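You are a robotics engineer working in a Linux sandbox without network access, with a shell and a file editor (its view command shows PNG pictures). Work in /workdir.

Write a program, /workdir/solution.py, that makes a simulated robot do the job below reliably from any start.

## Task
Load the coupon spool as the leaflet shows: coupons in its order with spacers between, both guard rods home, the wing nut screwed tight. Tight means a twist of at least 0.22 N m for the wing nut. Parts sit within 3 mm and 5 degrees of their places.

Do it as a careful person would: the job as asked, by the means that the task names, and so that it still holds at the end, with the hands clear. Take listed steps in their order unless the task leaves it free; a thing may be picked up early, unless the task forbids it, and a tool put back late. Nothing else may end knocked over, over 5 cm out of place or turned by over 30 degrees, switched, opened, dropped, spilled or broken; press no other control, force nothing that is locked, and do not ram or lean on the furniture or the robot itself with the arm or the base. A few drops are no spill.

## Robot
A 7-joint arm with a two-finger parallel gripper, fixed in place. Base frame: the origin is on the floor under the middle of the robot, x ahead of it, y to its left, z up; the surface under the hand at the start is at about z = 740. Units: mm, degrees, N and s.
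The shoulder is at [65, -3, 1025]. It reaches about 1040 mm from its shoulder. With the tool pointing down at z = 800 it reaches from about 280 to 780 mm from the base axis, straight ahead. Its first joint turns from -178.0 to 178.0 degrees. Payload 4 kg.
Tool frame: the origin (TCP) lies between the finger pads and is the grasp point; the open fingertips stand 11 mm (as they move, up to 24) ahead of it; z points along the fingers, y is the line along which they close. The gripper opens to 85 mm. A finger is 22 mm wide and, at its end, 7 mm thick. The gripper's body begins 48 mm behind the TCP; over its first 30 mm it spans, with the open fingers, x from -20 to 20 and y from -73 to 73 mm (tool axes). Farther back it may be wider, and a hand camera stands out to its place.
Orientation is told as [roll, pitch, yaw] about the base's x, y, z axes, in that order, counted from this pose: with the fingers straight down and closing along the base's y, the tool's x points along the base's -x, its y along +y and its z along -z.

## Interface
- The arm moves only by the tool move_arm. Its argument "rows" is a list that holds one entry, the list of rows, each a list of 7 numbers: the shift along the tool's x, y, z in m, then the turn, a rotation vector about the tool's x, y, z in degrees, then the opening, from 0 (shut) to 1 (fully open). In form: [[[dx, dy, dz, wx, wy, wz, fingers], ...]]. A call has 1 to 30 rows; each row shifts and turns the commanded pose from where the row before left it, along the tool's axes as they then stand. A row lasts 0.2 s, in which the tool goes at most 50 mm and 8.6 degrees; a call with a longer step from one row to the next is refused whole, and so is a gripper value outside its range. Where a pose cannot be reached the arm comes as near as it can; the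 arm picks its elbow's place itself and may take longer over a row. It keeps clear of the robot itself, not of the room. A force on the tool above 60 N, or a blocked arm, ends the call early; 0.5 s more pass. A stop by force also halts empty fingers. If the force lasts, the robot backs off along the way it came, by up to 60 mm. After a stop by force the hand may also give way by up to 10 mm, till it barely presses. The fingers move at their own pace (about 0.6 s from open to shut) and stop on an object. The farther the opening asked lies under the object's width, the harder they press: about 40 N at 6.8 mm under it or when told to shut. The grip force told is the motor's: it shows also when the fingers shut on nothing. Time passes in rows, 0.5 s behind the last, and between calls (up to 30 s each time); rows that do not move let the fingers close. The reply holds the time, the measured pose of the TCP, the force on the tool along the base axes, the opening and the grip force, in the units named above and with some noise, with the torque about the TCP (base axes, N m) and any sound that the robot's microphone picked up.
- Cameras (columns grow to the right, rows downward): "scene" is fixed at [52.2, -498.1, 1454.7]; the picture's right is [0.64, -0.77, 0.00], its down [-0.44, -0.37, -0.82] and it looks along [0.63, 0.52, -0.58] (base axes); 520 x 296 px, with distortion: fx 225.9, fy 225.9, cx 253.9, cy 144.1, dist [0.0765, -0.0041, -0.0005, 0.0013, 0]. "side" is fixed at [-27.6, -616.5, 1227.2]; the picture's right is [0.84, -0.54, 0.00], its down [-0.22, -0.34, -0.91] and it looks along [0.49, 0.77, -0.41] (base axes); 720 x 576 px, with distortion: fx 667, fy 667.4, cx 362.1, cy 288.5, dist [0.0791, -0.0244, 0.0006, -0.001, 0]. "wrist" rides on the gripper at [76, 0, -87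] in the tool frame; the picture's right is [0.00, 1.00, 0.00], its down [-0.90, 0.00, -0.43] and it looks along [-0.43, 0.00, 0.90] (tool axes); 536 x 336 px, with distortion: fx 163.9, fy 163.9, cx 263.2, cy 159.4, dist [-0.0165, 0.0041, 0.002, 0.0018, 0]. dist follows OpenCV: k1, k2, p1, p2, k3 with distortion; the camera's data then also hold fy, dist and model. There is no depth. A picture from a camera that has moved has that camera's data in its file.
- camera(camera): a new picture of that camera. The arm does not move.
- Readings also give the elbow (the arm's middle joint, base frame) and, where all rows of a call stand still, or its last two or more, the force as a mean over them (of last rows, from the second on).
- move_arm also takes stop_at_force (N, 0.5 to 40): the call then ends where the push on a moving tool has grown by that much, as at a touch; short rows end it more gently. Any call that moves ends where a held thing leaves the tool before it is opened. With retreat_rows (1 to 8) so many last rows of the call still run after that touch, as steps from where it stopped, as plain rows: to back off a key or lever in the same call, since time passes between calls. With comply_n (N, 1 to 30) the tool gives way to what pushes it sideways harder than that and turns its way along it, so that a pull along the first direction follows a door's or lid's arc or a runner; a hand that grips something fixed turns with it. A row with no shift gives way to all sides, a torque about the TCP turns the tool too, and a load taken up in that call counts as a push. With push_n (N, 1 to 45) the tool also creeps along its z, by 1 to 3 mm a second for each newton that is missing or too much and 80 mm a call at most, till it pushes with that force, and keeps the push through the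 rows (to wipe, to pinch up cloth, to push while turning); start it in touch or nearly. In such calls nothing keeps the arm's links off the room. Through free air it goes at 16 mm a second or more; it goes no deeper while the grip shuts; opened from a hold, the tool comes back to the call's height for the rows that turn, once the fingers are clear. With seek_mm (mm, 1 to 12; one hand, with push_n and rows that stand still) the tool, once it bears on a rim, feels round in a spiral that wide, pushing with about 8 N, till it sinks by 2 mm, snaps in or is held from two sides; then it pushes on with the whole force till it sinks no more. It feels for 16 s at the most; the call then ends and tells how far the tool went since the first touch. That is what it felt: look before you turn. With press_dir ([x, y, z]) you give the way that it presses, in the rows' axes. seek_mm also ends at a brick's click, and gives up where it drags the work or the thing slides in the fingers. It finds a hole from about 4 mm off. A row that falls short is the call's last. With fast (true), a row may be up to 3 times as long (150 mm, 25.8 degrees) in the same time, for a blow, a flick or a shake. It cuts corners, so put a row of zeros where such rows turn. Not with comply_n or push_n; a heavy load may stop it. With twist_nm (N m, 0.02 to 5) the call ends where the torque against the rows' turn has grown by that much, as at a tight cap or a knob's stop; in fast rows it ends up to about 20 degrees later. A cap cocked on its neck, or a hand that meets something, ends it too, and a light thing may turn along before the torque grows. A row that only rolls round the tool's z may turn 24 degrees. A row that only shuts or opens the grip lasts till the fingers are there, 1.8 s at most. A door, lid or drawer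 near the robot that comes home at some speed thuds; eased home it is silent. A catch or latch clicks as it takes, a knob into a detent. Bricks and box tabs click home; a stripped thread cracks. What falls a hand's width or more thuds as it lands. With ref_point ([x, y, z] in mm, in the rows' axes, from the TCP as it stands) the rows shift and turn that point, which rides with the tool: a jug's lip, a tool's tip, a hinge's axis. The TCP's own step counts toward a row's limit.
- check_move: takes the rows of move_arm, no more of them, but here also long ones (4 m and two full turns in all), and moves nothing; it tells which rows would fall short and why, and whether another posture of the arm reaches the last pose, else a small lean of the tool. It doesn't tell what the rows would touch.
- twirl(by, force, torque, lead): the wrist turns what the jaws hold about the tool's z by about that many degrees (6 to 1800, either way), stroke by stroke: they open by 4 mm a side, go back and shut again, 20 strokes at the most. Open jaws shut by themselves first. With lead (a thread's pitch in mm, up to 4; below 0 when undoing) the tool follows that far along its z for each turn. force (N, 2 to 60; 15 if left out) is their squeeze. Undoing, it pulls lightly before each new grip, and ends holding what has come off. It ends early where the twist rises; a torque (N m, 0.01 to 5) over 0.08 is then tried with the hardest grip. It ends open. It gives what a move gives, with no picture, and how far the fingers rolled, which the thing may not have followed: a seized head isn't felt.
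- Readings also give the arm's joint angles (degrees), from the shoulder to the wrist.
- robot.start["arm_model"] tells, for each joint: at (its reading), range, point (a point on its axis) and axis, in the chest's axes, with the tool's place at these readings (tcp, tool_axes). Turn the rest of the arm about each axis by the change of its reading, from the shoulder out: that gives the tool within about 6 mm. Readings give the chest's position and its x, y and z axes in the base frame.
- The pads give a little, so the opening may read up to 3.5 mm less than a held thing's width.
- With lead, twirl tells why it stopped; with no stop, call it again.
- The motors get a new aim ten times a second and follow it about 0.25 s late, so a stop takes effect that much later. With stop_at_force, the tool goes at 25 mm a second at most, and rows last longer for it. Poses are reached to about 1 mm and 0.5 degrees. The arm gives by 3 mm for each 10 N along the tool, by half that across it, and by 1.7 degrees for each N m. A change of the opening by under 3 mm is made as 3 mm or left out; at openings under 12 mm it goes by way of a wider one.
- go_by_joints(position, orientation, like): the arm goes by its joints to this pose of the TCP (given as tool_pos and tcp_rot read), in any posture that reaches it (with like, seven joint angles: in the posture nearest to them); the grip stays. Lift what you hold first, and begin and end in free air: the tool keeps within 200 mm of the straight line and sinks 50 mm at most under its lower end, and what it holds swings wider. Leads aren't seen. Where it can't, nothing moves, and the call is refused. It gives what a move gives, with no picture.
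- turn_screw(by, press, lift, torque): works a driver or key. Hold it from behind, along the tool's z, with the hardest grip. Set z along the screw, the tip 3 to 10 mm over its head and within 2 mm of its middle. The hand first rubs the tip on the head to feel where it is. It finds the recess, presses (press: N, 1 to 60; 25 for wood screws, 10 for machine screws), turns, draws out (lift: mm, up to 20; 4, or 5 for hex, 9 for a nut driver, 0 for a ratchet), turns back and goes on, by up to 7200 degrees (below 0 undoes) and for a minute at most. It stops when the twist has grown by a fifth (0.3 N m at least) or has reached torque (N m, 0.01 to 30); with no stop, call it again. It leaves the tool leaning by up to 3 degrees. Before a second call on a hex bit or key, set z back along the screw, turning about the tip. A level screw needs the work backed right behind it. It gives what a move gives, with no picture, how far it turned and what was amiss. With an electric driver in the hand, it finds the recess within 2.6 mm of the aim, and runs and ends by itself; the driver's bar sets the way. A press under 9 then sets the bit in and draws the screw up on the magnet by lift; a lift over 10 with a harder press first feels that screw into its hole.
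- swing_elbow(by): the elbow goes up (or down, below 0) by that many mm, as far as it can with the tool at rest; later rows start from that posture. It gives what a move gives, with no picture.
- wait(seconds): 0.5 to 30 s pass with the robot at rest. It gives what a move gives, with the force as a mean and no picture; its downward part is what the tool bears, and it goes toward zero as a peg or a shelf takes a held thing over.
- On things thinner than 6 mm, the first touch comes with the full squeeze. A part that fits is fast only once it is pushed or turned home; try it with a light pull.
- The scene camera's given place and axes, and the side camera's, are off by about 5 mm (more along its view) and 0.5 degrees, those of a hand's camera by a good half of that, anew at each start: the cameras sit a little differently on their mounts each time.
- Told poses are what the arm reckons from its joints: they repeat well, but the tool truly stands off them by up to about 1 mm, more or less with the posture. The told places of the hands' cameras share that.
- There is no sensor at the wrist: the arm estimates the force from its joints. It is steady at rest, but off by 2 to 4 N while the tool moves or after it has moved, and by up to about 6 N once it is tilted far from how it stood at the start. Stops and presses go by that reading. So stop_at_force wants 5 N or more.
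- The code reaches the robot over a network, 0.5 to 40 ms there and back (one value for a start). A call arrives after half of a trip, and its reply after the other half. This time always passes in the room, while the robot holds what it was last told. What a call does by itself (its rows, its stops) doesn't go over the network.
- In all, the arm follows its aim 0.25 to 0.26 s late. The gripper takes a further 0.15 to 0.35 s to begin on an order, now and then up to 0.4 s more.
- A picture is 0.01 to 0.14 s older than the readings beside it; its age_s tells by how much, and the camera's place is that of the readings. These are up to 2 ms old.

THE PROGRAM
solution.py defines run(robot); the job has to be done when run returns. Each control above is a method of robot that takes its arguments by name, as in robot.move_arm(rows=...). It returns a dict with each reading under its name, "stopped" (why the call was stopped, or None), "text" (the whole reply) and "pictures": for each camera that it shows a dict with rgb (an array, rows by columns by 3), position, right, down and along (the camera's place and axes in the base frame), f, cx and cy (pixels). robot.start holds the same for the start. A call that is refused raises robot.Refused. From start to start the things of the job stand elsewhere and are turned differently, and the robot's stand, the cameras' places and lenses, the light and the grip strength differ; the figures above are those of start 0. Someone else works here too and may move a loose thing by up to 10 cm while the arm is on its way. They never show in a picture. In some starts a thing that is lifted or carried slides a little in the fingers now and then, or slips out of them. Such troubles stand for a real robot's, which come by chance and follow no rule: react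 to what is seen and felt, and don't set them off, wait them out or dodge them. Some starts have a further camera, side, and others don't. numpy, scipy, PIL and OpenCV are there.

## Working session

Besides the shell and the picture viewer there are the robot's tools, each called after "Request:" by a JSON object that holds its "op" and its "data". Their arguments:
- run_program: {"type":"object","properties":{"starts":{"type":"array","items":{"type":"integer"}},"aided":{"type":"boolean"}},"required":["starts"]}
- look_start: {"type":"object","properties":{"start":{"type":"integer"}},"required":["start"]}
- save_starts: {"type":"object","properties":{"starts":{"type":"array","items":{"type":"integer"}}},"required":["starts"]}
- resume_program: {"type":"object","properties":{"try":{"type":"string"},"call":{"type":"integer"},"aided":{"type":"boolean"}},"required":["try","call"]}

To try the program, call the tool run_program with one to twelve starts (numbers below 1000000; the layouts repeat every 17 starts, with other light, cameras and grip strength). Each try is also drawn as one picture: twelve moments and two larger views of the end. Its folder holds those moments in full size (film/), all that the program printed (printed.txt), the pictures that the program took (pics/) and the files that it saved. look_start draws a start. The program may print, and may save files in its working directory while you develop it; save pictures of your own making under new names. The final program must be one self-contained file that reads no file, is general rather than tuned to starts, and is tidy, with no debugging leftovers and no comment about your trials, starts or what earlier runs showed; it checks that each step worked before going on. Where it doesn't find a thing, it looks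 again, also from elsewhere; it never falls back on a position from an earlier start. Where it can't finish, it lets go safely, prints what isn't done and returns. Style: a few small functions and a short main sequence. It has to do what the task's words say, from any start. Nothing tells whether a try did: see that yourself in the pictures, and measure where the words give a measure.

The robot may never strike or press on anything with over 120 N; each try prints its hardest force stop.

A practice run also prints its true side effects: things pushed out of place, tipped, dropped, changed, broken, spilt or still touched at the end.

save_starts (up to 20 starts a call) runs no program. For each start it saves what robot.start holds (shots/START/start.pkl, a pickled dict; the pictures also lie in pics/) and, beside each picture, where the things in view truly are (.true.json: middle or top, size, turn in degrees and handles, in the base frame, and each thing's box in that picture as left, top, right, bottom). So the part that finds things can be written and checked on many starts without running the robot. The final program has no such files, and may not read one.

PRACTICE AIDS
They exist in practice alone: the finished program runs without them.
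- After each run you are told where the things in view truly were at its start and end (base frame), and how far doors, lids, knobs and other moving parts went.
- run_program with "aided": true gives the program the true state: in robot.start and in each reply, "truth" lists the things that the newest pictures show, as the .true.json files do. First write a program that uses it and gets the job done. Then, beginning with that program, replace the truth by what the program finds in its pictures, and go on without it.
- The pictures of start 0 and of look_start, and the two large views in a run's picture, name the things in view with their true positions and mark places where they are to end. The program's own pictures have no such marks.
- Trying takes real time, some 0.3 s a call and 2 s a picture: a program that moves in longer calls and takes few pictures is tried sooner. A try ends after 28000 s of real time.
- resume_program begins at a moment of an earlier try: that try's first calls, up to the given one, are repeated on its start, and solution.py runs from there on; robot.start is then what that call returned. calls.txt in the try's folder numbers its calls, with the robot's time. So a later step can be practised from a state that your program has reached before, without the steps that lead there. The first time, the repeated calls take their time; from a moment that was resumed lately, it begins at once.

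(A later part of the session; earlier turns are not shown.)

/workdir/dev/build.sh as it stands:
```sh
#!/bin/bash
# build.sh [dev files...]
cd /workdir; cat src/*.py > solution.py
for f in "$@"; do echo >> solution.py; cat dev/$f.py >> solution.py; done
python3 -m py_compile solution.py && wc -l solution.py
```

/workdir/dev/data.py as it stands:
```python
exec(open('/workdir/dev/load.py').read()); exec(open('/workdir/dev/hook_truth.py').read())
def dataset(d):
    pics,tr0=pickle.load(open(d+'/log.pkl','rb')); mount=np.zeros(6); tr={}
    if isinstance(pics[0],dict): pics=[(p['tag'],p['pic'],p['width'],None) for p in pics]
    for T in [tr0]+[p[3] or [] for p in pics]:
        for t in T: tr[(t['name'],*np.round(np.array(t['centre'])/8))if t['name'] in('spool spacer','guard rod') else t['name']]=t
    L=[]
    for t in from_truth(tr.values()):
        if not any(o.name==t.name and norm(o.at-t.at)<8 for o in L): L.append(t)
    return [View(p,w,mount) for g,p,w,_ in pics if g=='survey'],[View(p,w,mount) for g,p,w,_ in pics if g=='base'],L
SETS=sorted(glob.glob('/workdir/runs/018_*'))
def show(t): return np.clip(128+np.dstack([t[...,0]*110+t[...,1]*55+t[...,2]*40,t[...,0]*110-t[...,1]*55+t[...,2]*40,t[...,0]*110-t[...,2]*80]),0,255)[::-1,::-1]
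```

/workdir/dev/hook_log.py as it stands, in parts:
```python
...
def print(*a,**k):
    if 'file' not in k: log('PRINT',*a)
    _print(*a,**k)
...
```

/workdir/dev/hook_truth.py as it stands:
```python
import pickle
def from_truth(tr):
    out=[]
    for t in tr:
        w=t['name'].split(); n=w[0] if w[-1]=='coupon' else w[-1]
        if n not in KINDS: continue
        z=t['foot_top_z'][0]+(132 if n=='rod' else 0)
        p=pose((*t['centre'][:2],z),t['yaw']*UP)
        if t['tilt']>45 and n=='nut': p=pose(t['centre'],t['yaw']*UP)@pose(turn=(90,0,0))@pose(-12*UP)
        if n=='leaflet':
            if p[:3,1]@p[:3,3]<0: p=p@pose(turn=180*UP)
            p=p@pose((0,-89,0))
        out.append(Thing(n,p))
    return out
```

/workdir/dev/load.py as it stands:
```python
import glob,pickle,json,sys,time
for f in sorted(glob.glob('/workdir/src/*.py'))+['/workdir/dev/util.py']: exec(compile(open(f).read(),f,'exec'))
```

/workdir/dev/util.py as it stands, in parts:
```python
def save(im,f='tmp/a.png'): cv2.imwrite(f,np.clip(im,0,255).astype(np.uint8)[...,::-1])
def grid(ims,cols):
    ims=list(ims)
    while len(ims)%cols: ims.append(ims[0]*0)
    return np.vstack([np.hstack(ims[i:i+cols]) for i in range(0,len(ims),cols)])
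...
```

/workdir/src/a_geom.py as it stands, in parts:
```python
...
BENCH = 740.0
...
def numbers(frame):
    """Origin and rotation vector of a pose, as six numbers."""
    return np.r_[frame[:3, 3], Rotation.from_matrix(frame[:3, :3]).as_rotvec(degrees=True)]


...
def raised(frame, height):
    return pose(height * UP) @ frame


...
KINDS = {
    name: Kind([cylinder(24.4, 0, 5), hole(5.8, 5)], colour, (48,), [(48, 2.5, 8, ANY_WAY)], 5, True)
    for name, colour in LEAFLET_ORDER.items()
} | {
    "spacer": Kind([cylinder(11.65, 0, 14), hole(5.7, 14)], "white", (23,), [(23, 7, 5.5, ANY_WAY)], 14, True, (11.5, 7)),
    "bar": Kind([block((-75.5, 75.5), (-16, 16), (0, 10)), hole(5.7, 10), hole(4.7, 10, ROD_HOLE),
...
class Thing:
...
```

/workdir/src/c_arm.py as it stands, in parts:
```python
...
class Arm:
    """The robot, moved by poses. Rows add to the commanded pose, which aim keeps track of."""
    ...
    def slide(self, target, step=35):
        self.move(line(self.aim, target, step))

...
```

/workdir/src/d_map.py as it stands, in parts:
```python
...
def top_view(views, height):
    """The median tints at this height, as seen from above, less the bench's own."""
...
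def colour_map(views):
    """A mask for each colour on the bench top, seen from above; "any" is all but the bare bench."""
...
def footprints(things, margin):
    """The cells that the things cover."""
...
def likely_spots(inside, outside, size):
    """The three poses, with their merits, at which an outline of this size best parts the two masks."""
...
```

```bash
cd /workdir && cut -c1-230 runs/019_start0/log.txt | head -330 | tail -200
```

```text
[18] found base[476, 114, 740] board[477, 346, 740] leaflet[693, 15, 740] bar[573, 26, 740] 
[19]     mv 26  [475.9, 113.3, 950.2] [-0.2, 0.1, 85.3] F [1.3, 0.5, 0.1] w 85.2 0.0 j [52, 28, 54, 99, -25, 65, -85] t 34.0 
[21]     mv 18  [476.2, 113.6, 924.7] [-0.1, -0.3, -164.8] F [0.9, -0.4, 1.3] w 85.2 0.1 j [33, 25, 25, 100, -12, 58, 12] t 38.1 
[23]     mv 18  [476.6, 113.9, 950.3] [0.0, -0.1, -54.5] F [0.5, -0.3, -0.9] w 85.2 0.1 j [15, 22, 0, 98, 0, 60, 110] t 42.3 
[24] found base[476, 111, 740] board[477, 343, 740] holder[493, -148, 740] leaflet[691, 15, 740] copper[442, 294, 762] spacer[283, -127, 740] spacer[364, 30, 740] brass[388, 373, 762] spacer[424, -127, 740] coated[525, 306, 762] s
[24] > fit_part copper False
[24] > pick copper
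[24] > plan_grip copper
[24] < plan_grip Grip(width=48, middle=2.5, depth=8, way=315, lean=0)
[25]     mv 15  [442.2, 293.7, 936.4] [0.0, 0.2, -135.1] F [0.6, -0.7, -1.3] w 85.2 0.0 j [48, 29, 16, 90, -9, 62, 15] t 53.7 
[26]   q copper 1.00 at [441.38 293.45 762.01] tilt 0.0 yaw 0.1 err [-0.62 -0.55  0.52] true tilt 0 yaw 98.0 
[26]   q base 0.95 at [474.65 110.43 739.97] tilt 0.0 yaw -95.5 err [-0.35 -0.57 -0.28] true tilt 0 yaw -95.0 
[27]     mv 5  [441.7, 293.3, 809.2] [0.0, 0.1, -135.1] F [0.9, -0.6, 0.1] w 63.9 0.1 j [46, 40, 14, 98, -13, 44, 19] t 55.4 
[28]   q copper 0.78 at [441.95 293.64 762.07] tilt 0.0 yaw 1.3 err [-0.05 -0.36  0.58] true tilt 0 yaw 98.0 
[29]     mv 2  [442.2, 293.4, 806.1] [0.0, 0.1, -133.5] F [0.0, 0.0, -0.5] w 63.9 0.1 j [46, 40, 14, 98, -13, 43, 20] t 56.4 
[30]     mv 7 {'stop_at_force': 7} [442.3, 293.8, 778.1] [0.0, 0.1, -133.6] F [-0.6, 1.0, 0.7] w 63.9 0.0 j [45, 43, 12, 99, -14, 39, 21] t 58.3 
[31]     mv 1  [442.4, 293.8, 778.2] [0.0, 0.1, -133.6] F [-0.8, 0.8, 1.0] w 49.5 31.5 j [45, 43, 12, 99, -14, 39, 21] t 59.4 
[32]     mv 5  [442.0, 293.8, 823.4] [0.0, 0.2, -133.6] F [0.2, -0.1, -2.6] w 49.5 31.4 j [46, 38, 13, 98, -12, 45, 19] t 60.9 
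[32] > line_up
[33]     mv 11  [420.6, 115.4, 932.8] [-0.1, 0.0, -166.6] F [0.8, -0.7, -0.9] w 49.2 38.5 j [38, 18, 26, 110, -10, 55, 6] t 63.6 
[34]   q base 0.92 at [474.72 110.93 739.93] tilt 0.0 yaw -95.5 err [-0.28 -0.08 -0.32] true tilt 0 yaw -95.0 
[34]   q copper 0.89 at [420.65 115.25 917.07] tilt 0.9 yaw -31.7 err [0.69 0.25 0.58] true tilt 0 yaw 68.0 HELD
[35]     mv 3  [475.5, 111.3, 932.8] [0.2, 0.9, -166.7] F [-0.1, -0.1, -1.8] w 49.2 38.6 j [35, 24, 28, 101, -13, 57, 11] t 64.9 
[36]     mv 3  [474.9, 111.1, 919.1] [0.2, 0.8, -166.7] F [0.4, 0.2, -0.3] w 49.2 38.1 j [34, 25, 27, 102, -13, 55, 11] t 66.0 
[37]   q base 0.81 at [474.6  110.93 739.9 ] tilt 0.0 yaw -95.5 err [-0.4  -0.08 -0.35] true tilt 0 yaw -95.0 
[38]     mv 2  [474.7, 111.1, 915.5] [0.2, 0.8, -166.7] F [1.5, 0.2, 0.3] w 49.2 38.5 j [34, 25, 27, 103, -13, 54, 12] t 67.1 
[38] < line_up 60
[38] > lower 60
[39]     mv 15 {'stop_at_force': 8} [474.9, 111.2, 847.4] [0.2, 0.8, -166.7] F [1.3, -0.4, -1.3] w 49.2 37.8 j [31, 31, 24, 108, -17, 44, 15] t 70.8 
[39] < lower True
[39] > let_go
[40]     mv 1  [474.9, 111.2, 847.5] [0.2, 0.9, -166.7] F [1.5, -0.3, -0.4] w 59.7 0.0 j [31, 31, 24, 108, -17, 44, 15] t 71.9 
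[41]     mv 4  [474.9, 111.1, 878.2] [0.2, 0.9, -166.7] F [-0.7, -0.8, -2.6] w 59.7 0.0 j [32, 28, 25, 106, -15, 48, 13] t 73.2 
[41] > confirm copper
[42]     mv 6  [474.7, 111.2, 940.1] [0.1, 0.0, -165.2] F [-0.5, -0.5, -1.9] w 85.2 0.1 j [35, 24, 28, 100, -12, 60, 12] t 75.0 
[43]   q base 0.66 at [474.19 110.83 739.87] tilt 0.0 yaw -95.4 err [-0.81 -0.18 -0.38] true tilt 0 yaw -95.0 
[43]   q copper 0.94 at [474.78 111.52 769.88] tilt 0.0 yaw -92.4 err [ 0.78  0.52 -0.61] true tilt 0 yaw 81.0 
[43] < confirm True
[43] > fit_part spacer False
[43] > pick spacer
[43] > plan_grip spacer
[43] < plan_grip Grip(width=23, middle=7, depth=5.5, way=255, lean=-8)
[44]     mv 12  [290.6, -55.9, 944.7] [0.1, -7.8, 164.8] F [1.6, -0.5, -0.4] w 63.3 0.1 j [22, 4, 39, 125, -3, 60, 3] t 78.7 
[45]   q spacer 0.92 at [288.36 -55.94 740.  ] tilt 0.0 yaw -0.2 err [0.36 1.06 0.01] true tilt 0 yaw 94.0 
[46]     mv 6  [290.4, -56.4, 798.4] [0.1, -7.9, 164.8] F [-0.6, -0.2, -0.4] w 39.3 0.0 j [9, 28, 30, 137, -27, 29, 29] t 80.5 
[47]   q spacer 0.93 at [288.39 -56.37 740.01] tilt 0.0 yaw -0.5 err [0.39 0.63 0.02] true tilt 0 yaw 94.0 
[48]     mv 2  [291.0, -57.2, 795.1] [0.1, -7.8, 164.3] F [0.0, -0.9, 0.3] w 39.3 0.1 j [8, 28, 29, 137, -28, 29, 29] t 81.5 
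[49]     mv 7 {'stop_at_force': 7} [290.5, -56.9, 766.6] [0.1, -7.8, 164.3] F [1.2, 0.0, 1.7] w 39.3 0.0 j [3, 33, 23, 138, -33, 22, 34] t 83.4 
[50]     mv 1  [290.6, -56.9, 766.8] [0.0, -7.8, 164.3] F [1.2, -0.1, 1.6] w 24.0 39.3 j [3, 33, 23, 138, -33, 22, 34] t 85.2 
[51]     mv 5  [290.9, -56.2, 811.9] [0.1, -7.8, 164.4] F [-0.7, -0.4, -2.1] w 24.0 39.0 j [11, 25, 32, 136, -24, 32, 26] t 86.7 
[51] > line_up
[52]     mv 14  [421.9, 116.7, 944.1] [-0.1, -7.8, -167.3] F [-0.4, 0.1, 0.4] w 23.7 38.8 j [37, 23, 28, 101, -11, 67, 7] t 90.1 
[53]   q base 0.92 at [474.29 111.04 739.82] tilt 0.0 yaw -95.3 err [-0.7   0.03 -0.43] true tilt 0 yaw -95.0 
[53]   q spacer 0.91 at [419.93 116.1  917.41] tilt 0.7 yaw 28.0 err [-0.    0.15  0.42] true tilt 0 yaw 126.0 HELD
[54]     mv 3  [476.6, 110.9, 943.3] [-0.3, -7.2, -167.2] F [-0.7, -0.7, -1.1] w 23.7 38.9 j [33, 29, 29, 92, -14, 70, 11] t 91.4 
[55]     mv 3  [475.9, 111.9, 929.5] [-0.3, -7.2, -167.2] F [0.1, -0.3, 0.9] w 23.7 39.0 j [33, 30, 28, 93, -14, 68, 12] t 92.5 
[56]   q base 0.93 at [474.5  110.97 739.73] tilt 0.0 yaw -95.3 err [-0.5  -0.04 -0.52] true tilt 0 yaw -95.0 
[57]     mv 2  [476.4, 110.9, 926.6] [-0.3, -7.2, -167.2] F [-1.0, -1.9, 1.0] w 23.7 38.9 j [33, 30, 28, 93, -14, 68, 12] t 93.5 
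[57] < line_up 120
[57] > lower 120
[58]     mv 17 {'stop_at_force': 8} [476.2, 111.3, 847.6] [-0.3, -7.2, -167.2] F [0.5, -0.1, 0.3] w 23.7 39.0 j [31, 36, 25, 99, -18, 56, 14] t 97.7 
[58] < lower True
[58] > let_go
[59]     mv 1  [476.3, 111.4, 847.7] [-0.3, -7.2, -166.7] F [0.2, -0.1, 0.2] w 35.1 0.1 j [31, 36, 25, 99, -17, 56, 15] t 98.8 
[60]     mv 4  [476.2, 111.6, 878.0] [-0.3, -7.1, -166.8] F [0.1, -0.5, -2.4] w 35.1 0.1 j [32, 34, 27, 97, -16, 60, 14] t 100.2 
[60] > confirm spacer
[61]     mv 6  [474.6, 110.9, 940.5] [-0.2, 0.0, -165.1] F [0.8, -0.2, -0.9] w 85.2 0.1 j [35, 24, 28, 100, -13, 60, 13] t 101.9 
[62]   q base 0.71 at [474.3  110.74 739.7 ] tilt 0.0 yaw -95.6 err [-0.69 -0.27 -0.55] true tilt 0 yaw -95.0 
[62]   q spacer 1.00 at [474.85 111.15 774.7 ] tilt 0.0 yaw -92.2 err [-0.15  0.15 -1.29] true tilt 0 yaw 135.0 
[62] < confirm True
[62] > fit_part scaled False
[62] > pick scaled
[62] > plan_grip scaled
[62] < plan_grip Grip(width=48, middle=2.5, depth=8, way=315, lean=0)
[63]     mv 13  [552.8, 397.9, 936.1] [-0.1, 0.0, -135.6] F [0.3, 0.2, -1.4] w 85.2 0.1 j [45, 50, 17, 49, -13, 82, 12] t 105.3 
[64]   q scaled 0.75 at [555.3  397.46 762.01] tilt 0.0 yaw -0.9 err [1.3  0.46 0.52] true tilt 0 yaw 98.0 
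[65]     mv 5  [555.5, 397.3, 809.8] [-0.1, 0.0, -135.6] F [0.4, -0.6, 0.0] w 64.5 0.0 j [46, 57, 17, 60, -16, 65, 15] t 106.9 
[66]   q scaled 0.77 at [554.19 396.87 762.06] tilt 0.0 yaw -0.5 err [ 0.19 -0.13  0.57] true tilt 0 yaw 98.0 
[67]     mv 2  [553.8, 396.9, 805.9] [-0.1, 0.0, -135.6] F [1.2, -0.4, -0.7] w 64.5 0.1 j [46, 57, 17, 60, -16, 65, 15] t 107.9 
[68]     mv 7 {'stop_at_force': 7} [553.9, 397.1, 777.4] [-0.1, 0.0, -135.6] F [-0.4, 0.2, 1.1] w 64.5 0.0 j [46, 59, 16, 61, -16, 62, 15] t 109.8 
[69]     mv 1  [553.9, 397.2, 777.7] [0.0, 0.0, -135.6] F [-0.2, 0.3, 0.9] w 49.2 39.8 j [46, 59, 16, 61, -16, 62, 15] t 111.6 
[70]     mv 5  [554.0, 396.8, 823.3] [-0.1, 0.0, -135.6] F [1.3, -1.0, -2.0] w 49.2 38.9 j [46, 56, 16, 59, -15, 67, 14] t 113.1 
[70] > line_up
[71]     mv 15  [419.5, 115.8, 932.2] [-0.1, -0.2, -167.4] F [0.4, -0.1, 0.4] w 49.2 38.7 j [40, 18, 28, 110, -10, 55, 6] t 116.7 
[72]   q base 0.93 at [474.75 110.97 739.68] tilt 0.0 yaw -95.4 err [-0.24 -0.05 -0.57] true tilt 0 yaw -95.0 
[72]   q scaled 0.85 at [419.79 115.86 917.11] tilt 1.5 yaw -32.4 err [ 0.85 -0.17  0.61] true tilt 1 yaw 67.0 HELD
[73]     mv 3  [474.5, 111.3, 932.0] [1.1, 1.0, -166.8] F [-0.4, -0.7, -2.0] w 49.2 39.2 j [37, 24, 30, 102, -13, 57, 11] t 117.9 
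[74]     mv 3  [474.5, 111.4, 917.3] [1.1, 0.9, -166.8] F [0.3, -0.1, 0.2] w 49.2 39.3 j [37, 25, 29, 103, -14, 55, 11] t 119.0 
[75]   q base 0.82 at [474.59 110.96 739.67] tilt 0.0 yaw -95.5 err [-0.4  -0.05 -0.58] true tilt 0 yaw -95.0 
[76]     mv 2  [474.5, 111.3, 914.7] [1.1, 0.9, -166.8] F [0.8, -0.5, -0.1] w 49.2 39.5 j [37, 25, 29, 103, -14, 54, 11] t 120.1 
[76] < line_up 60
[76] > lower 60
[77]     mv 15 {'stop_at_force': 8} [474.4, 111.3, 847.3] [1.1, 0.9, -166.8] F [0.7, -1.3, -0.5] w 49.2 39.4 j [34, 32, 26, 108, -18, 44, 15] t 123.8 
[77] < lower True
[77] > let_go
[78]     mv 1  [474.4, 111.4, 847.4] [1.1, 0.9, -166.8] F [0.7, -1.3, 0.4] w 60.0 0.2 j [34, 32, 26, 108, -18, 44, 15] t 125.0 
[79]     mv 4  [474.6, 111.4, 877.9] [1.1, 0.9, -166.8] F [0.3, -0.3, -2.2] w 59.7 0.0 j [35, 28, 27, 106, -16, 48, 13] t 126.3 
[79] > confirm scaled
[80]     mv 6  [474.4, 111.2, 940.0] [0.1, 0.4, -165.0] F [1.1, -0.9, -1.9] w 85.2 0.2 j [35, 23, 28, 100, -12, 59, 12] t 128.0 
[81]   q base 0.74 at [474.12 110.86 739.64] tilt 0.0 yaw -95.4 err [-0.87 -0.16 -0.61] true tilt 0 yaw -95.0 
[81]   q scaled 0.73 at [474.66 111.07 788.65] tilt 0.0 yaw -92.1 err [-1.34  0.07 -0.84] true tilt 0 yaw 74.0 
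[81] < confirm True
[81] > fit_part spacer False
[81] > pick spacer
[81] > plan_grip spacer
[81] < plan_grip Grip(width=23, middle=7, depth=5.5, way=285, lean=-8)
[82]     mv 9  [304.2, 62.7, 944.3] [0.0, -7.9, -165.1] F [-0.1, -0.3, -0.5] w 63.3 0.0 j [41, 6, 29, 122, -3, 60, 5] t 131.4 
[83]   q spacer 0.93 at [301.79  61.75 740.  ] tilt 0.0 yaw -0.2 err [-0.21 -0.25  0.01] true tilt 0 yaw 104.0 
[83]   q base 0.99 at [474.72 110.93 739.64] tilt 0.0 yaw -95.2 err [-0.28 -0.09 -0.61] true tilt 0 yaw -95.0 
[84]     mv 6  [303.7, 62.8, 798.3] [0.0, -8.0, -165.2] F [0.4, -0.2, -0.6] w 39.3 0.2 j [32, 28, 23, 134, -20, 30, 23] t 133.2 
[85]   q spacer 0.93 at [302.3   61.55 740.02] tilt 0.0 yaw -0.9 err [ 0.3  -0.45  0.03] true tilt 0 yaw 104.0 
[86]     mv 2  [304.8, 62.0, 795.0] [0.0, -7.9, -165.6] F [0.6, 0.4, 0.5] w 39.3 0.0 j [31, 28, 22, 134, -21, 29, 23] t 134.2 
[87]     mv 7 {'stop_at_force': 7} [304.6, 62.5, 766.3] [0.0, -8.0, -165.7] F [0.8, -0.2, 0.7] w 39.3 0.0 j [27, 33, 18, 135, -24, 23, 26] t 136.1 
[88]     mv 1  [304.6, 62.5, 766.3] [0.0, -8.0, -165.7] F [0.8, 0.0, 0.7] w 23.1 39.1 j [27, 33, 18, 135, -24, 23, 26] t 138.3 
[89]     mv 5  [304.3, 62.3, 811.9] [0.0, -7.9, -165.6] F [0.4, -1.6, -2.2] w 23.1 39.2 j [33, 25, 24, 134, -18, 32, 20] t 139.9 
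[89] > line_up
[90]     mv 11  [422.2, 116.5, 942.9] [-0.2, -8.0, -166.8] F [0.8, 0.0, -0.2] w 23.1 39.1 j [39, 23, 30, 101, -12, 68, 9] t 142.6 
[91]   q base 0.91 at [474.32 110.95 739.6 ] tilt 0.0 yaw -95.4 err [-0.68 -0.07 -0.65] true tilt 0 yaw -95.0 
[91]   q spacer 0.94 at [418.67 115.78 916.48] tilt 1.4 yaw -2.0 err [-0.21 -0.1  -0.51] true tilt 0 yaw 103.0 HELD
[92]     mv 3  [477.3, 110.5, 942.3] [-1.1, -7.1, -166.6] F [-1.4, 0.1, -1.1] w 23.1 38.8 j [33, 29, 29, 92, -15, 71, 13] t 143.9 
[93]     mv 3  [477.5, 110.6, 928.7] [-1.1, -7.1, -166.6] F [-0.4, -0.8, 0.1] w 23.1 39.0 j [33, 30, 29, 93, -15, 68, 14] t 145.0 
[94]   q base 0.92 at [474.36 110.96 739.55] tilt 0.0 yaw -95.3 err [-0.63 -0.06 -0.7 ] true tilt 0 yaw -95.0 
[95]     mv 2  [477.5, 110.7, 925.8] [-1.1, -7.1, -166.6] F [1.0, -1.1, 0.5] w 23.1 39.4 j [33, 30, 29, 93, -15, 68, 14] t 146.1 
[95] < line_up 90
[95] > lower 90
[96]     mv 17 {'stop_at_force': 8} [477.7, 111.1, 847.3] [-1.3, -6.8, -166.6] F [0.2, -0.7, 0.9] w 23.1 39.2 j [31, 36, 27, 99, -20, 56, 17] t 150.3 
[96] < lower True
[96] > let_go
[97]     mv 1  [477.7, 111.1, 847.4] [-1.3, -6.8, -166.6] F [0.3, -0.8, 1.0] w 34.8 0.1 j [31, 36, 27, 99, -20, 56, 17] t 151.6 
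[98]     mv 4  [477.1, 111.1, 877.2] [-1.3, -6.7, -166.5] F [-0.7, 0.0, -1.5] w 34.8 0.0 j [32, 34, 28, 98, -18, 60, 16] t 152.9 
[98] > confirm spacer
[99]     mv 6  [474.2, 111.5, 940.6] [-0.1, -0.1, -165.0] F [0.8, -1.0, -0.6] w 85.2 0.1 j [37, 24, 31, 100, -14, 60, 14] t 154.7 
[100]   q base 0.73 at [473.96 110.63 739.54] tilt 0.0 yaw -95.7 err [-1.03 -0.38 -0.71] true tilt 0 yaw -95.0 
[100]   q spacer 0.93 at [474.97 111.31 793.54] tilt 0.0 yaw -92.6 err [-0.03  0.31 -1.45] true tilt 0 yaw 104.0 
[100] < confirm True
[100] > fit_part brass False
[100] > pick brass
[100] > plan_grip brass
[100] < plan_grip Grip(width=48, middle=2.5, depth=8, way=315, lean=0)
[101]     mv 12  [388.1, 373.1, 936.0] [-0.2, 0.0, -134.8] F [0.4, -0.4, -0.2] w 85.2 0.0 j [60, 31, 18, 86, -11, 64, 6] t 157.9 
[102]   q brass 1.00 at [387.45 372.66 762.02] tilt 0.0 yaw 0.3 err [-0.55 -0.34  0.53] true tilt 0 yaw 98.0 
[103]     mv 5  [388.2, 372.3, 809.9] [-0.2, 0.0, -134.9] F [0.2, -0.6, -0.1] w 63.9 0.0 j [58, 41, 16, 95, -15, 46, 10] t 159.5 
[104]   q brass 0.74 at [387.89 372.41 762.06] tilt 0.0 yaw 1.3 err [-0.1  -0.59  0.57] true tilt 0 yaw 98.0 
[105]     mv 2  [388.1, 372.5, 805.8] [0.2, -0.1, -133.9] F [0.5, 0.6, 0.4] w 63.9 0.2 j [59, 42, 16, 95, -15, 45, 10] t 160.5 
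[106]     mv 7 {'stop_at_force': 7} [388.1, 373.0, 777.9] [0.2, -0.1, -133.8] F [0.1, -0.8, 0.6] w 63.9 0.1 j [58, 45, 15, 96, -16, 42, 11] t 162.4 
[107]     mv 1  [388.1, 373.0, 778.1] [0.3, -0.1, -133.8] F [0.0, -0.6, 1.1] w 49.5 31.8 j [58, 45, 15, 96, -16, 42, 10] t 163.5 
[108]     mv 5  [388.6, 372.5, 822.9] [0.3, -0.1, -133.8] F [0.0, 0.1, -2.8] w 49.5 31.8 j [59, 40, 16, 94, -14, 48, 9] t 165.0 
[108] > line_up
[109]     mv 14  [421.6, 264.6, 948.0] [-0.1, 0.1, -147.2] F [0.9, -0.7, -0.5] w 39.9 0.0 j [52, 25, 23, 95, -11, 62, 7] t 166.9 STOP stopped in row 7: the held thing left the tool; the commanded pose is now the measured one
[109]   TEXT ['heard: thud']
[109] PRINT Trouble with the brass: the arm was stopped: stopped in row 7: the held thing left the tool; the commanded pose is now the measured one
[109] > survey 1
[110]     mv 18  [-0.8, 305.6, 1055.3] [-0.2, 19.4, -79.1] F [0.0, 0.8, -0.7] w 84.9 0.1 j [93, -13, -6, 119, -3, 54, 3] t 171.1 
[110] PRINT Trouble with the brass: the arm fell short of its aim
[110] > survey 2
[111]     mv 7  [103.5, 304.5, 1060.6] [0.8, 19.8, -97.9] F [-2.0, -0.2, -0.4] w 84.9 0.1 j [83, -14, 0, 119, 1, 55, -1] t 173.0 
[113]     mv 10  [287.7, 204.7, 1062.4] [0.5, 19.7, -138.1] F [-0.8, -0.1, -0.3] w 84.9 0.0 j [65, -15, 16, 119, 8, 56, -10] t 175.6 
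[115]     mv 10  [365.1, 10.9, 1062.8] [0.3, 20.2, -178.0] F [0.1, 1.2, -0.6] w 84.9 0.0 j [47, -19, 31, 120, 18, 58, -21] t 178.1 
[117]     mv 10  [300.8, -187.7, 1062.7] [0.1, 20.5, 142.0] F [1.3, 0.0, -0.6] w 84.9 0.1 j [27, -25, 41, 120, 28, 62, -34] t 180.7 
[119]     mv 11  [517.9, -297.5, 1062.0] [0.2, 20.1, 146.7] F [-0.1, 0.6, -0.7] w 84.9 0.0 j [8, 27, 65, 86, -33, 64, 26] t 184.0 
[121]     mv 10  [600.7, -76.3, 1061.1] [0.4, 20.2, 172.2] F [-0.1, -0.3, -1.8] w 84.9 0.0 j [31, 25, 59, 86, -30, 62, 24] t 186.6 
[123]     mv 10  [583.3, 159.2, 1060.1] [0.1, 19.9, -163.2] F [0.3, -0.8, -0.8] w 84.9 0.1 j [51, 23, 52, 86, -25, 61, 20] t 189.1 
[125]     mv 10  [466.7, 365.5, 1058.6] [0.1, 20.0, -138.2] F [0.6, 0.8, -0.1] w 84.9 0.0 j [73, 22, 45, 86, -22, 59, 18] t 191.7 
[127]     mv 10  [274.9, 502.6, 1057.9] [0.4, 20.0, -113.1] F [-1.1, -0.8, -0.6] w 84.9 0.1 j [92, 20, 36, 86, -16, 58, 13] t 194.2 
[128] found base[475, 111, 740] board[477, 342, 740] holder[493, -148, 740] leaflet[691, 14, 740] brass[404, 301, 762] spacer[364, 31, 740] coated[525, 306, 762] spacer[424, -127, 740] aluminium[471, 385, 762] spacer[283, -126, 74
[128] > fit_part brass True
[128] > confirm brass
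[129]     mv 17  [476.4, 110.6, 940.3] [0.5, 0.0, -165.2] F [-0.7, -0.6, -0.1] w 84.9 0.1 j [50, 29, 52, 100, -24, 64, 24] t 204.5 
[130]   q base 0.68 at [473.8  110.84 739.95] tilt 0.0 yaw -95.6 err [-1.2  -0.17 -0.3 ] true tilt 0 yaw -95.0 
[130]   q brass 0.44 at [477.61 111.77 807.94] tilt 0.0 yaw -91.4 err [  71.61 -190.23   58.45] true tilt 0 yaw 112.0 
[131]     mv 16  [476.4, 110.1, 940.7] [0.1, -0.2, -75.0] F [0.5, -0.3, -1.2] w 84.9 0.0 j [35, 24, 28, 100, -12, 60, 103] t 208.4 
[132]   q base 0.84 at [474.84 110.38 739.92] tilt 0.0 yaw -95.2 err [-0.16 -0.62 -0.33] true tilt 0 yaw -95.0 
[132]   q brass 0.52 at [473.32 114.42 807.91] tilt 0.0 yaw -92.3 err [  67.32 -187.58   58.42] true tilt 0 yaw 112.0 
[132] < confirm False
[132] > pick brass
[132] > plan_grip brass
[132] < plan_grip Grip(width=48, middle=2.5, depth=8, way=315, lean=0)
[133]     mv 12  [405.1, 300.3, 935.1] [0.3, -0.1, -135.2] F [1.2, -0.8, -0.7] w 84.9 0.0 j [68, 30, 41, 95, -21, 63, 23] t 211.7 
[134]   q brass 0.78 at [407.33 303.53 761.97] tilt 0.0 yaw -0.5 err [ 1.33  1.53 12.48] true tilt 0 yaw 112.0 
[135]     mv 5  [408.5, 302.2, 808.8] [0.3, 0.1, -135.6] F [0.4, -0.3, 0.5] w 63.9 0.1 j [63, 41, 34, 103, -31, 46, 31] t 213.2 
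[136]   q brass 0.44 at [409.19 305.24 761.96] tilt 0.0 yaw -2.5 err [ 3.19  3.24 12.47] true tilt 0 yaw 112.0 
[136] PRINT Trouble with the brass: the brass is not where it was
[136] > survey 3
[137]     mv 18  [55.7, 306.0, 1059.4] [0.0, 19.7, -89.3] F [0.0, 0.7, -1.4] w 84.9 0.0 j [112, -15, 16, 120, 7, 56, -9] t 217.4 
[139]     mv 10  [252.8, 237.4, 1059.4] [0.3, 20.2, -128.8] F [-0.6, 0.6, -0.8] w 84.9 0.0 j [94, -18, 30, 120, 16, 57, -19] t 220.0 
[141]     mv 10  [360.6, 58.2, 1059.8] [0.2, 20.3, -168.8] F [0.5, 0.5, -1.2] w 84.9 0.0 j [74, -24, 40, 120, 27, 61, -32] t 222.6 
[143]     mv 10  [327.7, -148.4, 1060.4] [0.1, 19.8, 151.2] F [0.2, 1.5, -1.5] w 84.9 0.1 j [51, -31, 46, 120, 36, 68, -45] t 225.1 
[145]     mv 11  [559.3, -222.1, 1060.0] [0.2, 20.0, 156.1] F [-1.0, -0.2, -1.0] w 84.9 0.1 j [110, -34, 105, 86, 44, 68, -32] t 227.9 
[147]     mv 10  [606.5, 9.8, 1060.4] [0.0, 20.2, -179.2] F [-0.5, -0.7, -0.9] w 84.9 0.0 j [134, -36, 102, 86, 46, 69, -34] t 230.4 
[149]     mv 10  [550.6, 239.4, 1060.1] [0.2, 20.2, -154.1] F [0.4, -1.2, -0.6] w 84.9 0.1 j [159, -36, 101, 87, 47, 69, -34] t 233.0 
[151]     mv 10  [459.0, 373.1, 1061.1] [-0.1, 20.1, -137.0] F [-0.5, -0.1, -0.1] w 84.9 0.0 j [175, -44, 90, 86, 56, 77, -41] t 235.1 
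[151] PRINT Trouble with the brass: the arm fell short of its aim
[151] > survey 4
[152]     mv 19  [441.0, 379.1, 1061.5] [-0.1, 20.5, -135.4] F [0.6, -1.3, -2.2] w 84.9 0.0 j [175, -38, 96, 88, 50, 71, -38] t 236.3 
[152] PRINT Trouble with the brass: the arm fell short of its aim
[152] > survey 5
[153]     mv 20  [432.9, 382.4, 1062.2] [-0.1, 20.5, -134.4] F [1.1, -0.2, -1.1] w 84.9 0.0 j [176, -38, 95, 89, 50, 71, -38] t 237.2 
[153] PRINT Trouble with the brass: the arm fell short of its aim
[153] PRINT Not done: brass, spacer, coated, spacer, aluminium, spacer, bar, rod, rod, nut, tightening; the brass could not be done.
[154]     mv 2  [433.0, 382.4, 1062.2] [-0.2, 20.5, -134.4] F [1.0, -0.2, -1.2] w 84.9 0.1 j [176, -38, 95, 89, 50, 71, -38] t 238.2 
```

View /workdir/runs/019_start0/tiles0.jpg

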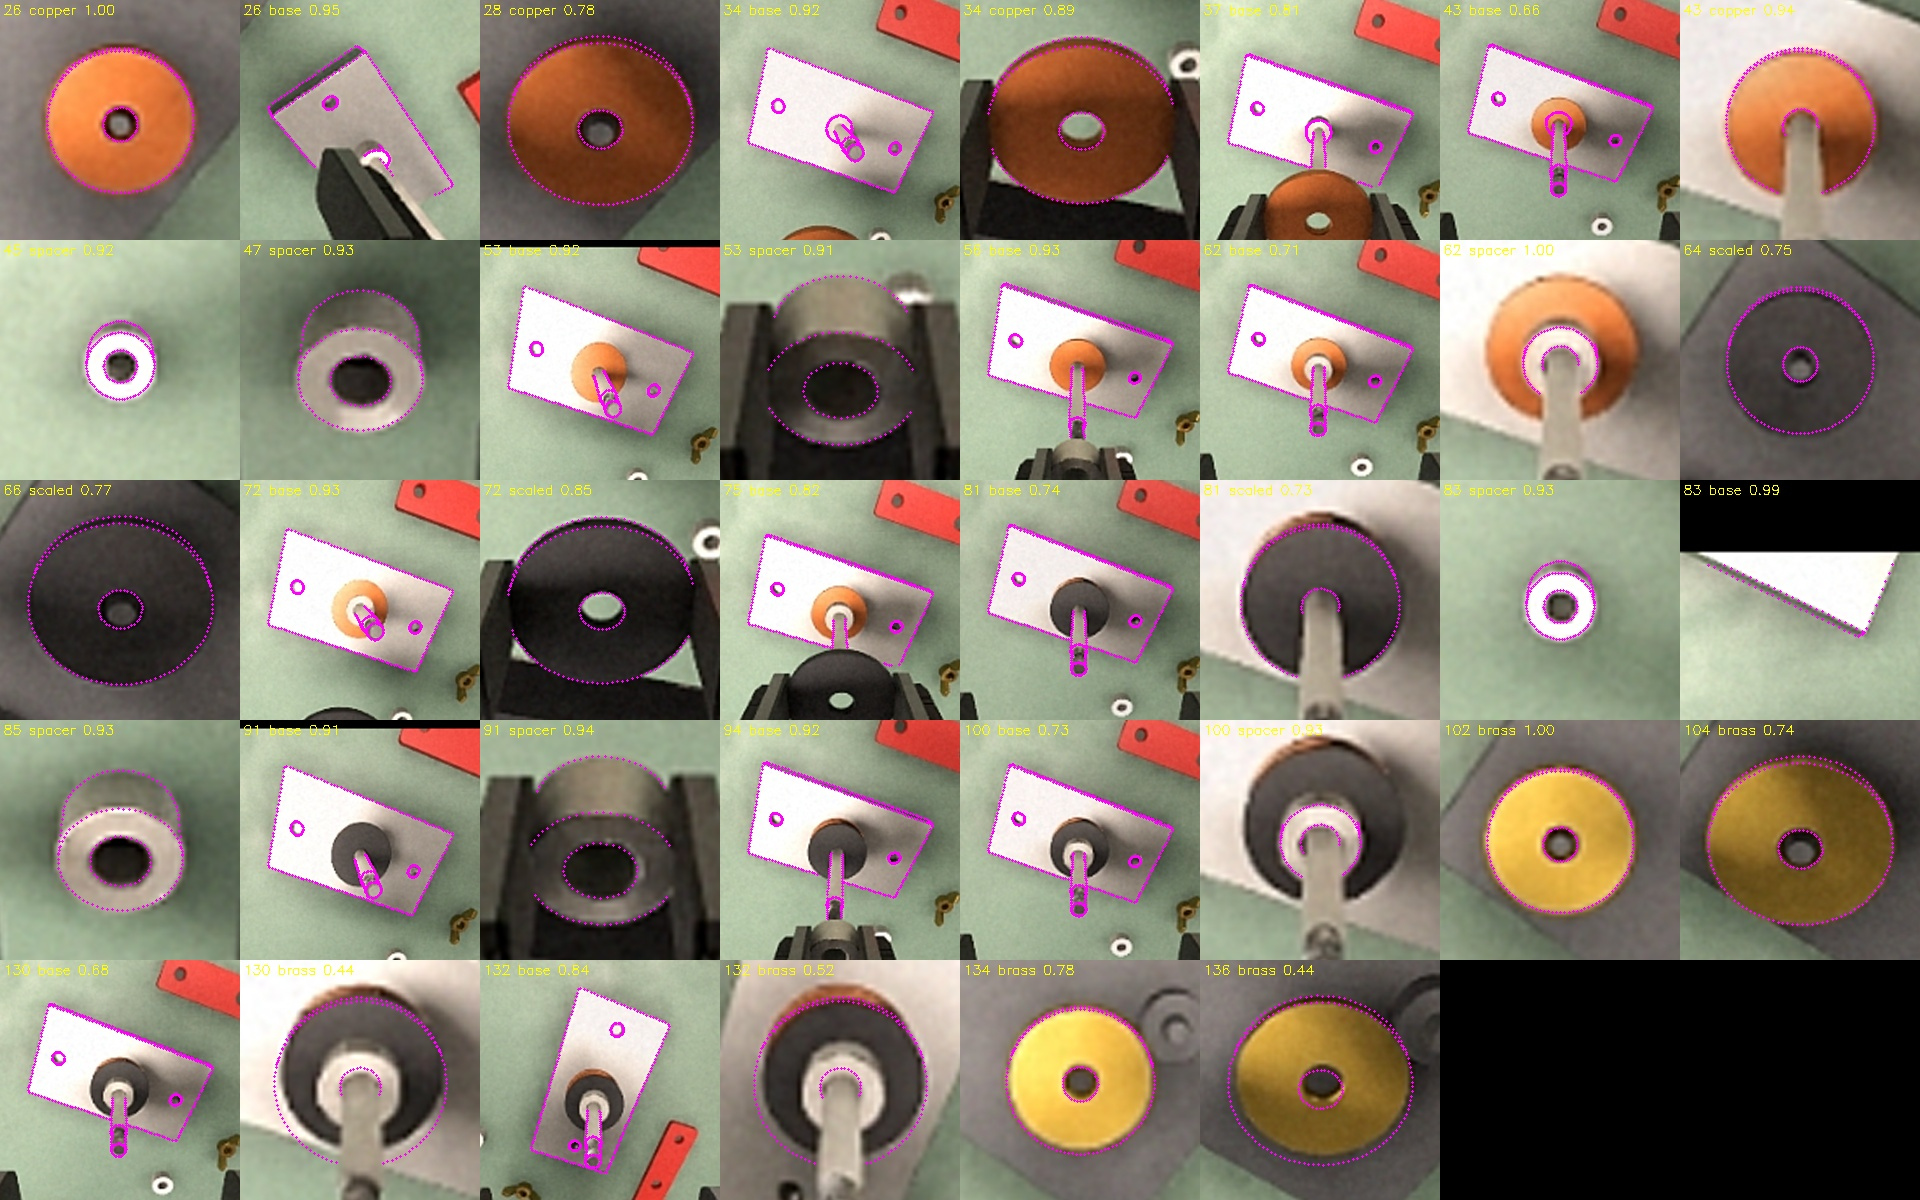

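```bash
cd /workdir && cat > dev/main4.py <<'EOF'
def run(robot):
    r=robot.start; print(r['joint angles'],r['elbow'],r['tool_pos'],r['tcp_rot'],r['time'])
    for by in (400,400):
        r=robot.swing_elbow(by=by); print(r['text'])
    arm=Arm(robot); arm.reading=r; arm.aim=arm.tool
    arm.slide(raised(arm.aim,-30)); print(arm.reading['joint angles'],arm.reading['tool_pos'])
EOF
dev/build.sh main4
```

```text
1023 solution.py
```

Request:
{"op": "resume_program", "data": {"try": "runs/019_start0", "call": 147, "aided": true}}

```text
start 0: the program ran to its end; ended at 235 s after 3 calls; force stops 0; side effects: none; picture: runs/020_start0/film.png
truly, at the start (base frame, mm): spool base middle [475.0, 111.0, 817.0], turned -95.0 degrees; copper disc coupon middle [442.0, 294.0, 764.0], turned 98.0 degrees; spool spacer middle [302.0, 62.0, 747.0], turned 104.0 degrees; scaled disc coupon middle [554.0, 397.0, 764.0], turned 98.0 degrees; spool spacer middle [364.0, 30.0, 747.0], turned 80.0 degrees; brass disc coupon middle [388.0, 373.0, 764.0], turned 98.0 degrees; spool spacer middle [283.0, -127.0, 747.0], turned 113.0 degrees; coated disc coupon middle [525.0, 305.0, 764.0], turned 98.0 degrees; spool spacer middle [288.0, -57.0, 747.0], turned 94.0 degrees; aluminium disc coupon middle [471.0, 385.0, 764.0], turned 98.0 degrees; spool spacer middle [424.0, -128.0, 747.0], turned -120.0 degrees; top bar middle [572.0, 23.0, 745.0], turned -94.0 degrees; guard rod middle [499.0, -121.0, 818.0], turned 80.0 degrees; guard rod middle [489.0, -180.0, 818.0], turned 80.0 degrees; wing nut middle [425.0, -26.0, 752.0], turned -6.0 degrees; coupon peg board middle [477.0, 342.0, 754.0], turned -82.0 degrees
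truly, at the end (base frame, mm): spool base middle [475.0, 111.0, 817.0], turned -95.0 degrees; copper disc coupon middle [475.0, 111.0, 773.0], turned 81.0 degrees; spool spacer middle [475.0, 111.0, 802.0], turned 104.0 degrees; scaled disc coupon middle [476.0, 111.0, 792.0], turned 74.0 degrees; spool spacer middle [364.0, 30.0, 747.0], turned 80.0 degrees; brass disc coupon middle [406.0, 302.0, 752.0], turned 112.0 degrees; spool spacer middle [283.0, -127.0, 747.0], turned 113.0 degrees; coated disc coupon middle [525.0, 305.0, 764.0], turned 98.0 degrees; spool spacer middle [476.0, 111.0, 783.0], turned 134.0 degrees; aluminium disc coupon middle [471.0, 385.0, 764.0], turned 98.0 degrees; spool spacer middle [424.0, -128.0, 747.0], turned -120.0 degrees; top bar middle [572.0, 23.0, 745.0], turned -94.0 degrees; guard rod middle [499.0, -121.0, 818.0], turned 80.0 degrees; guard rod middle [489.0, -180.0, 818.0], turned 80.0 degrees; wing nut middle [425.0, -26.0, 752.0], turned -6.0 degrees; leaflet middle [777.0, 23.0, 873.0], turned -84.0 degrees
[134.2, -35.5, 102.5, 86.4, 45.7, 68.6, -33.6] [236.1, -162.0, 1370.8] [606.6, 9.9, 1060.6] [0.0, 20.2, -179.2] 230.4
time: 232.4
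tool_pos: [606.7, 9.8, 1061.0]
tcp_rot: [0.0, 20.2, -179.2]
wrist_force: [0.5, -0.5, -2.4]
wrist_torque: [-0.03, 0.03, -0.06]
width: 84.9
grip_force: 0.0
joint angles: [150.6, -21.6, 140.0, 85.9, 18.5, 57.8, -12.5]
elbow: [200.0, -60.0, 1417.0]
out of reach, approached as far as the arm can: row 1
chest position: [-0.0, -0.1, 1024.8]
chest axes: [[1.0, 0.0, 0.0], [0.0, 1.0, 0.0], [0.0, 0.0, 1.0]]
time: 233.8
tool_pos: [606.6, 10.0, 1060.7]
tcp_rot: [0.0, 20.2, -179.2]
wrist_force: [0.0, -1.4, -1.1]
wrist_torque: [0.1, 0.07, -0.07]
width: 84.9
grip_force: 0.1
joint angles: [162.3, -19.3, 157.9, 85.5, 9.1, 56.5, -4.9]
elbow: [194.8, -25.1, 1423.0]
out of reach, approached as far as the arm can: row 1
chest position: [-0.0, -0.1, 1024.8]
chest axes: [[1.0, 0.0, 0.0], [0.0, 1.0, 0.0], [0.0, 0.0, 1.0]]
[159.2, -20.8, 153.6, 89.8, 12.4, 51.6, -7.8] [605.9, 9.8, 1030.3]
```

```bash
cd /workdir && cat > tmp/t2.py <<'EOF'
exec(open('dev/data.py').read())
ims=[]
for d in [s for s in SETS if s.endswith(('28','27'))]:
    S,B,L=dataset(d); m=colour_map(S); t=show(top_view(S,BENCH+15)); t=np.nan_to_num(t).astype(np.uint8).copy()
    a=np.dstack([m['any']*255,m['bench']*128,m['any']*0]).astype(np.uint8)
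    inside=m['any']; 
    for sp,me in likely_spots(inside,m['bench'],KINDS['leaflet'].size):
        print(numbers(sp),me); a[footprints([Thing('leaflet',sp)],0)&~cv2.erode(np.uint8(footprints([Thing('leaflet',sp)],0)),np.ones((3,3))).astype(bool)]=(255,255,255)
    print([numbers(l.pose) for l in L if l.name=='leaflet'])
    ims+= [t,a[::-1,::-1]]
save(grid(ims,2))
EOF
python3 tmp/t2.py
```

```text
[420.  537.5 740.    0.    0.  -40. ] 0.436136
[402.5 550.  740.    0.    0.  -40. ] 0.410959
[385. 565. 740.   0.   0. -40.] 0.39195073
[array([425.21, 534.87, 740.  ,   0.  ,   0.  , -38.  ])]
[475.  502.5 740.    0.    0.  -30. ] 0.3892511
[ 755. -170.  740.    0.    0.  -45.] 0.38473392
[ 770.  -187.5  740.     0.     0.   -45. ] 0.37954402
[array([474.84, 505.52, 740.  ,   0.  ,   0.  , -32.  ])]
```

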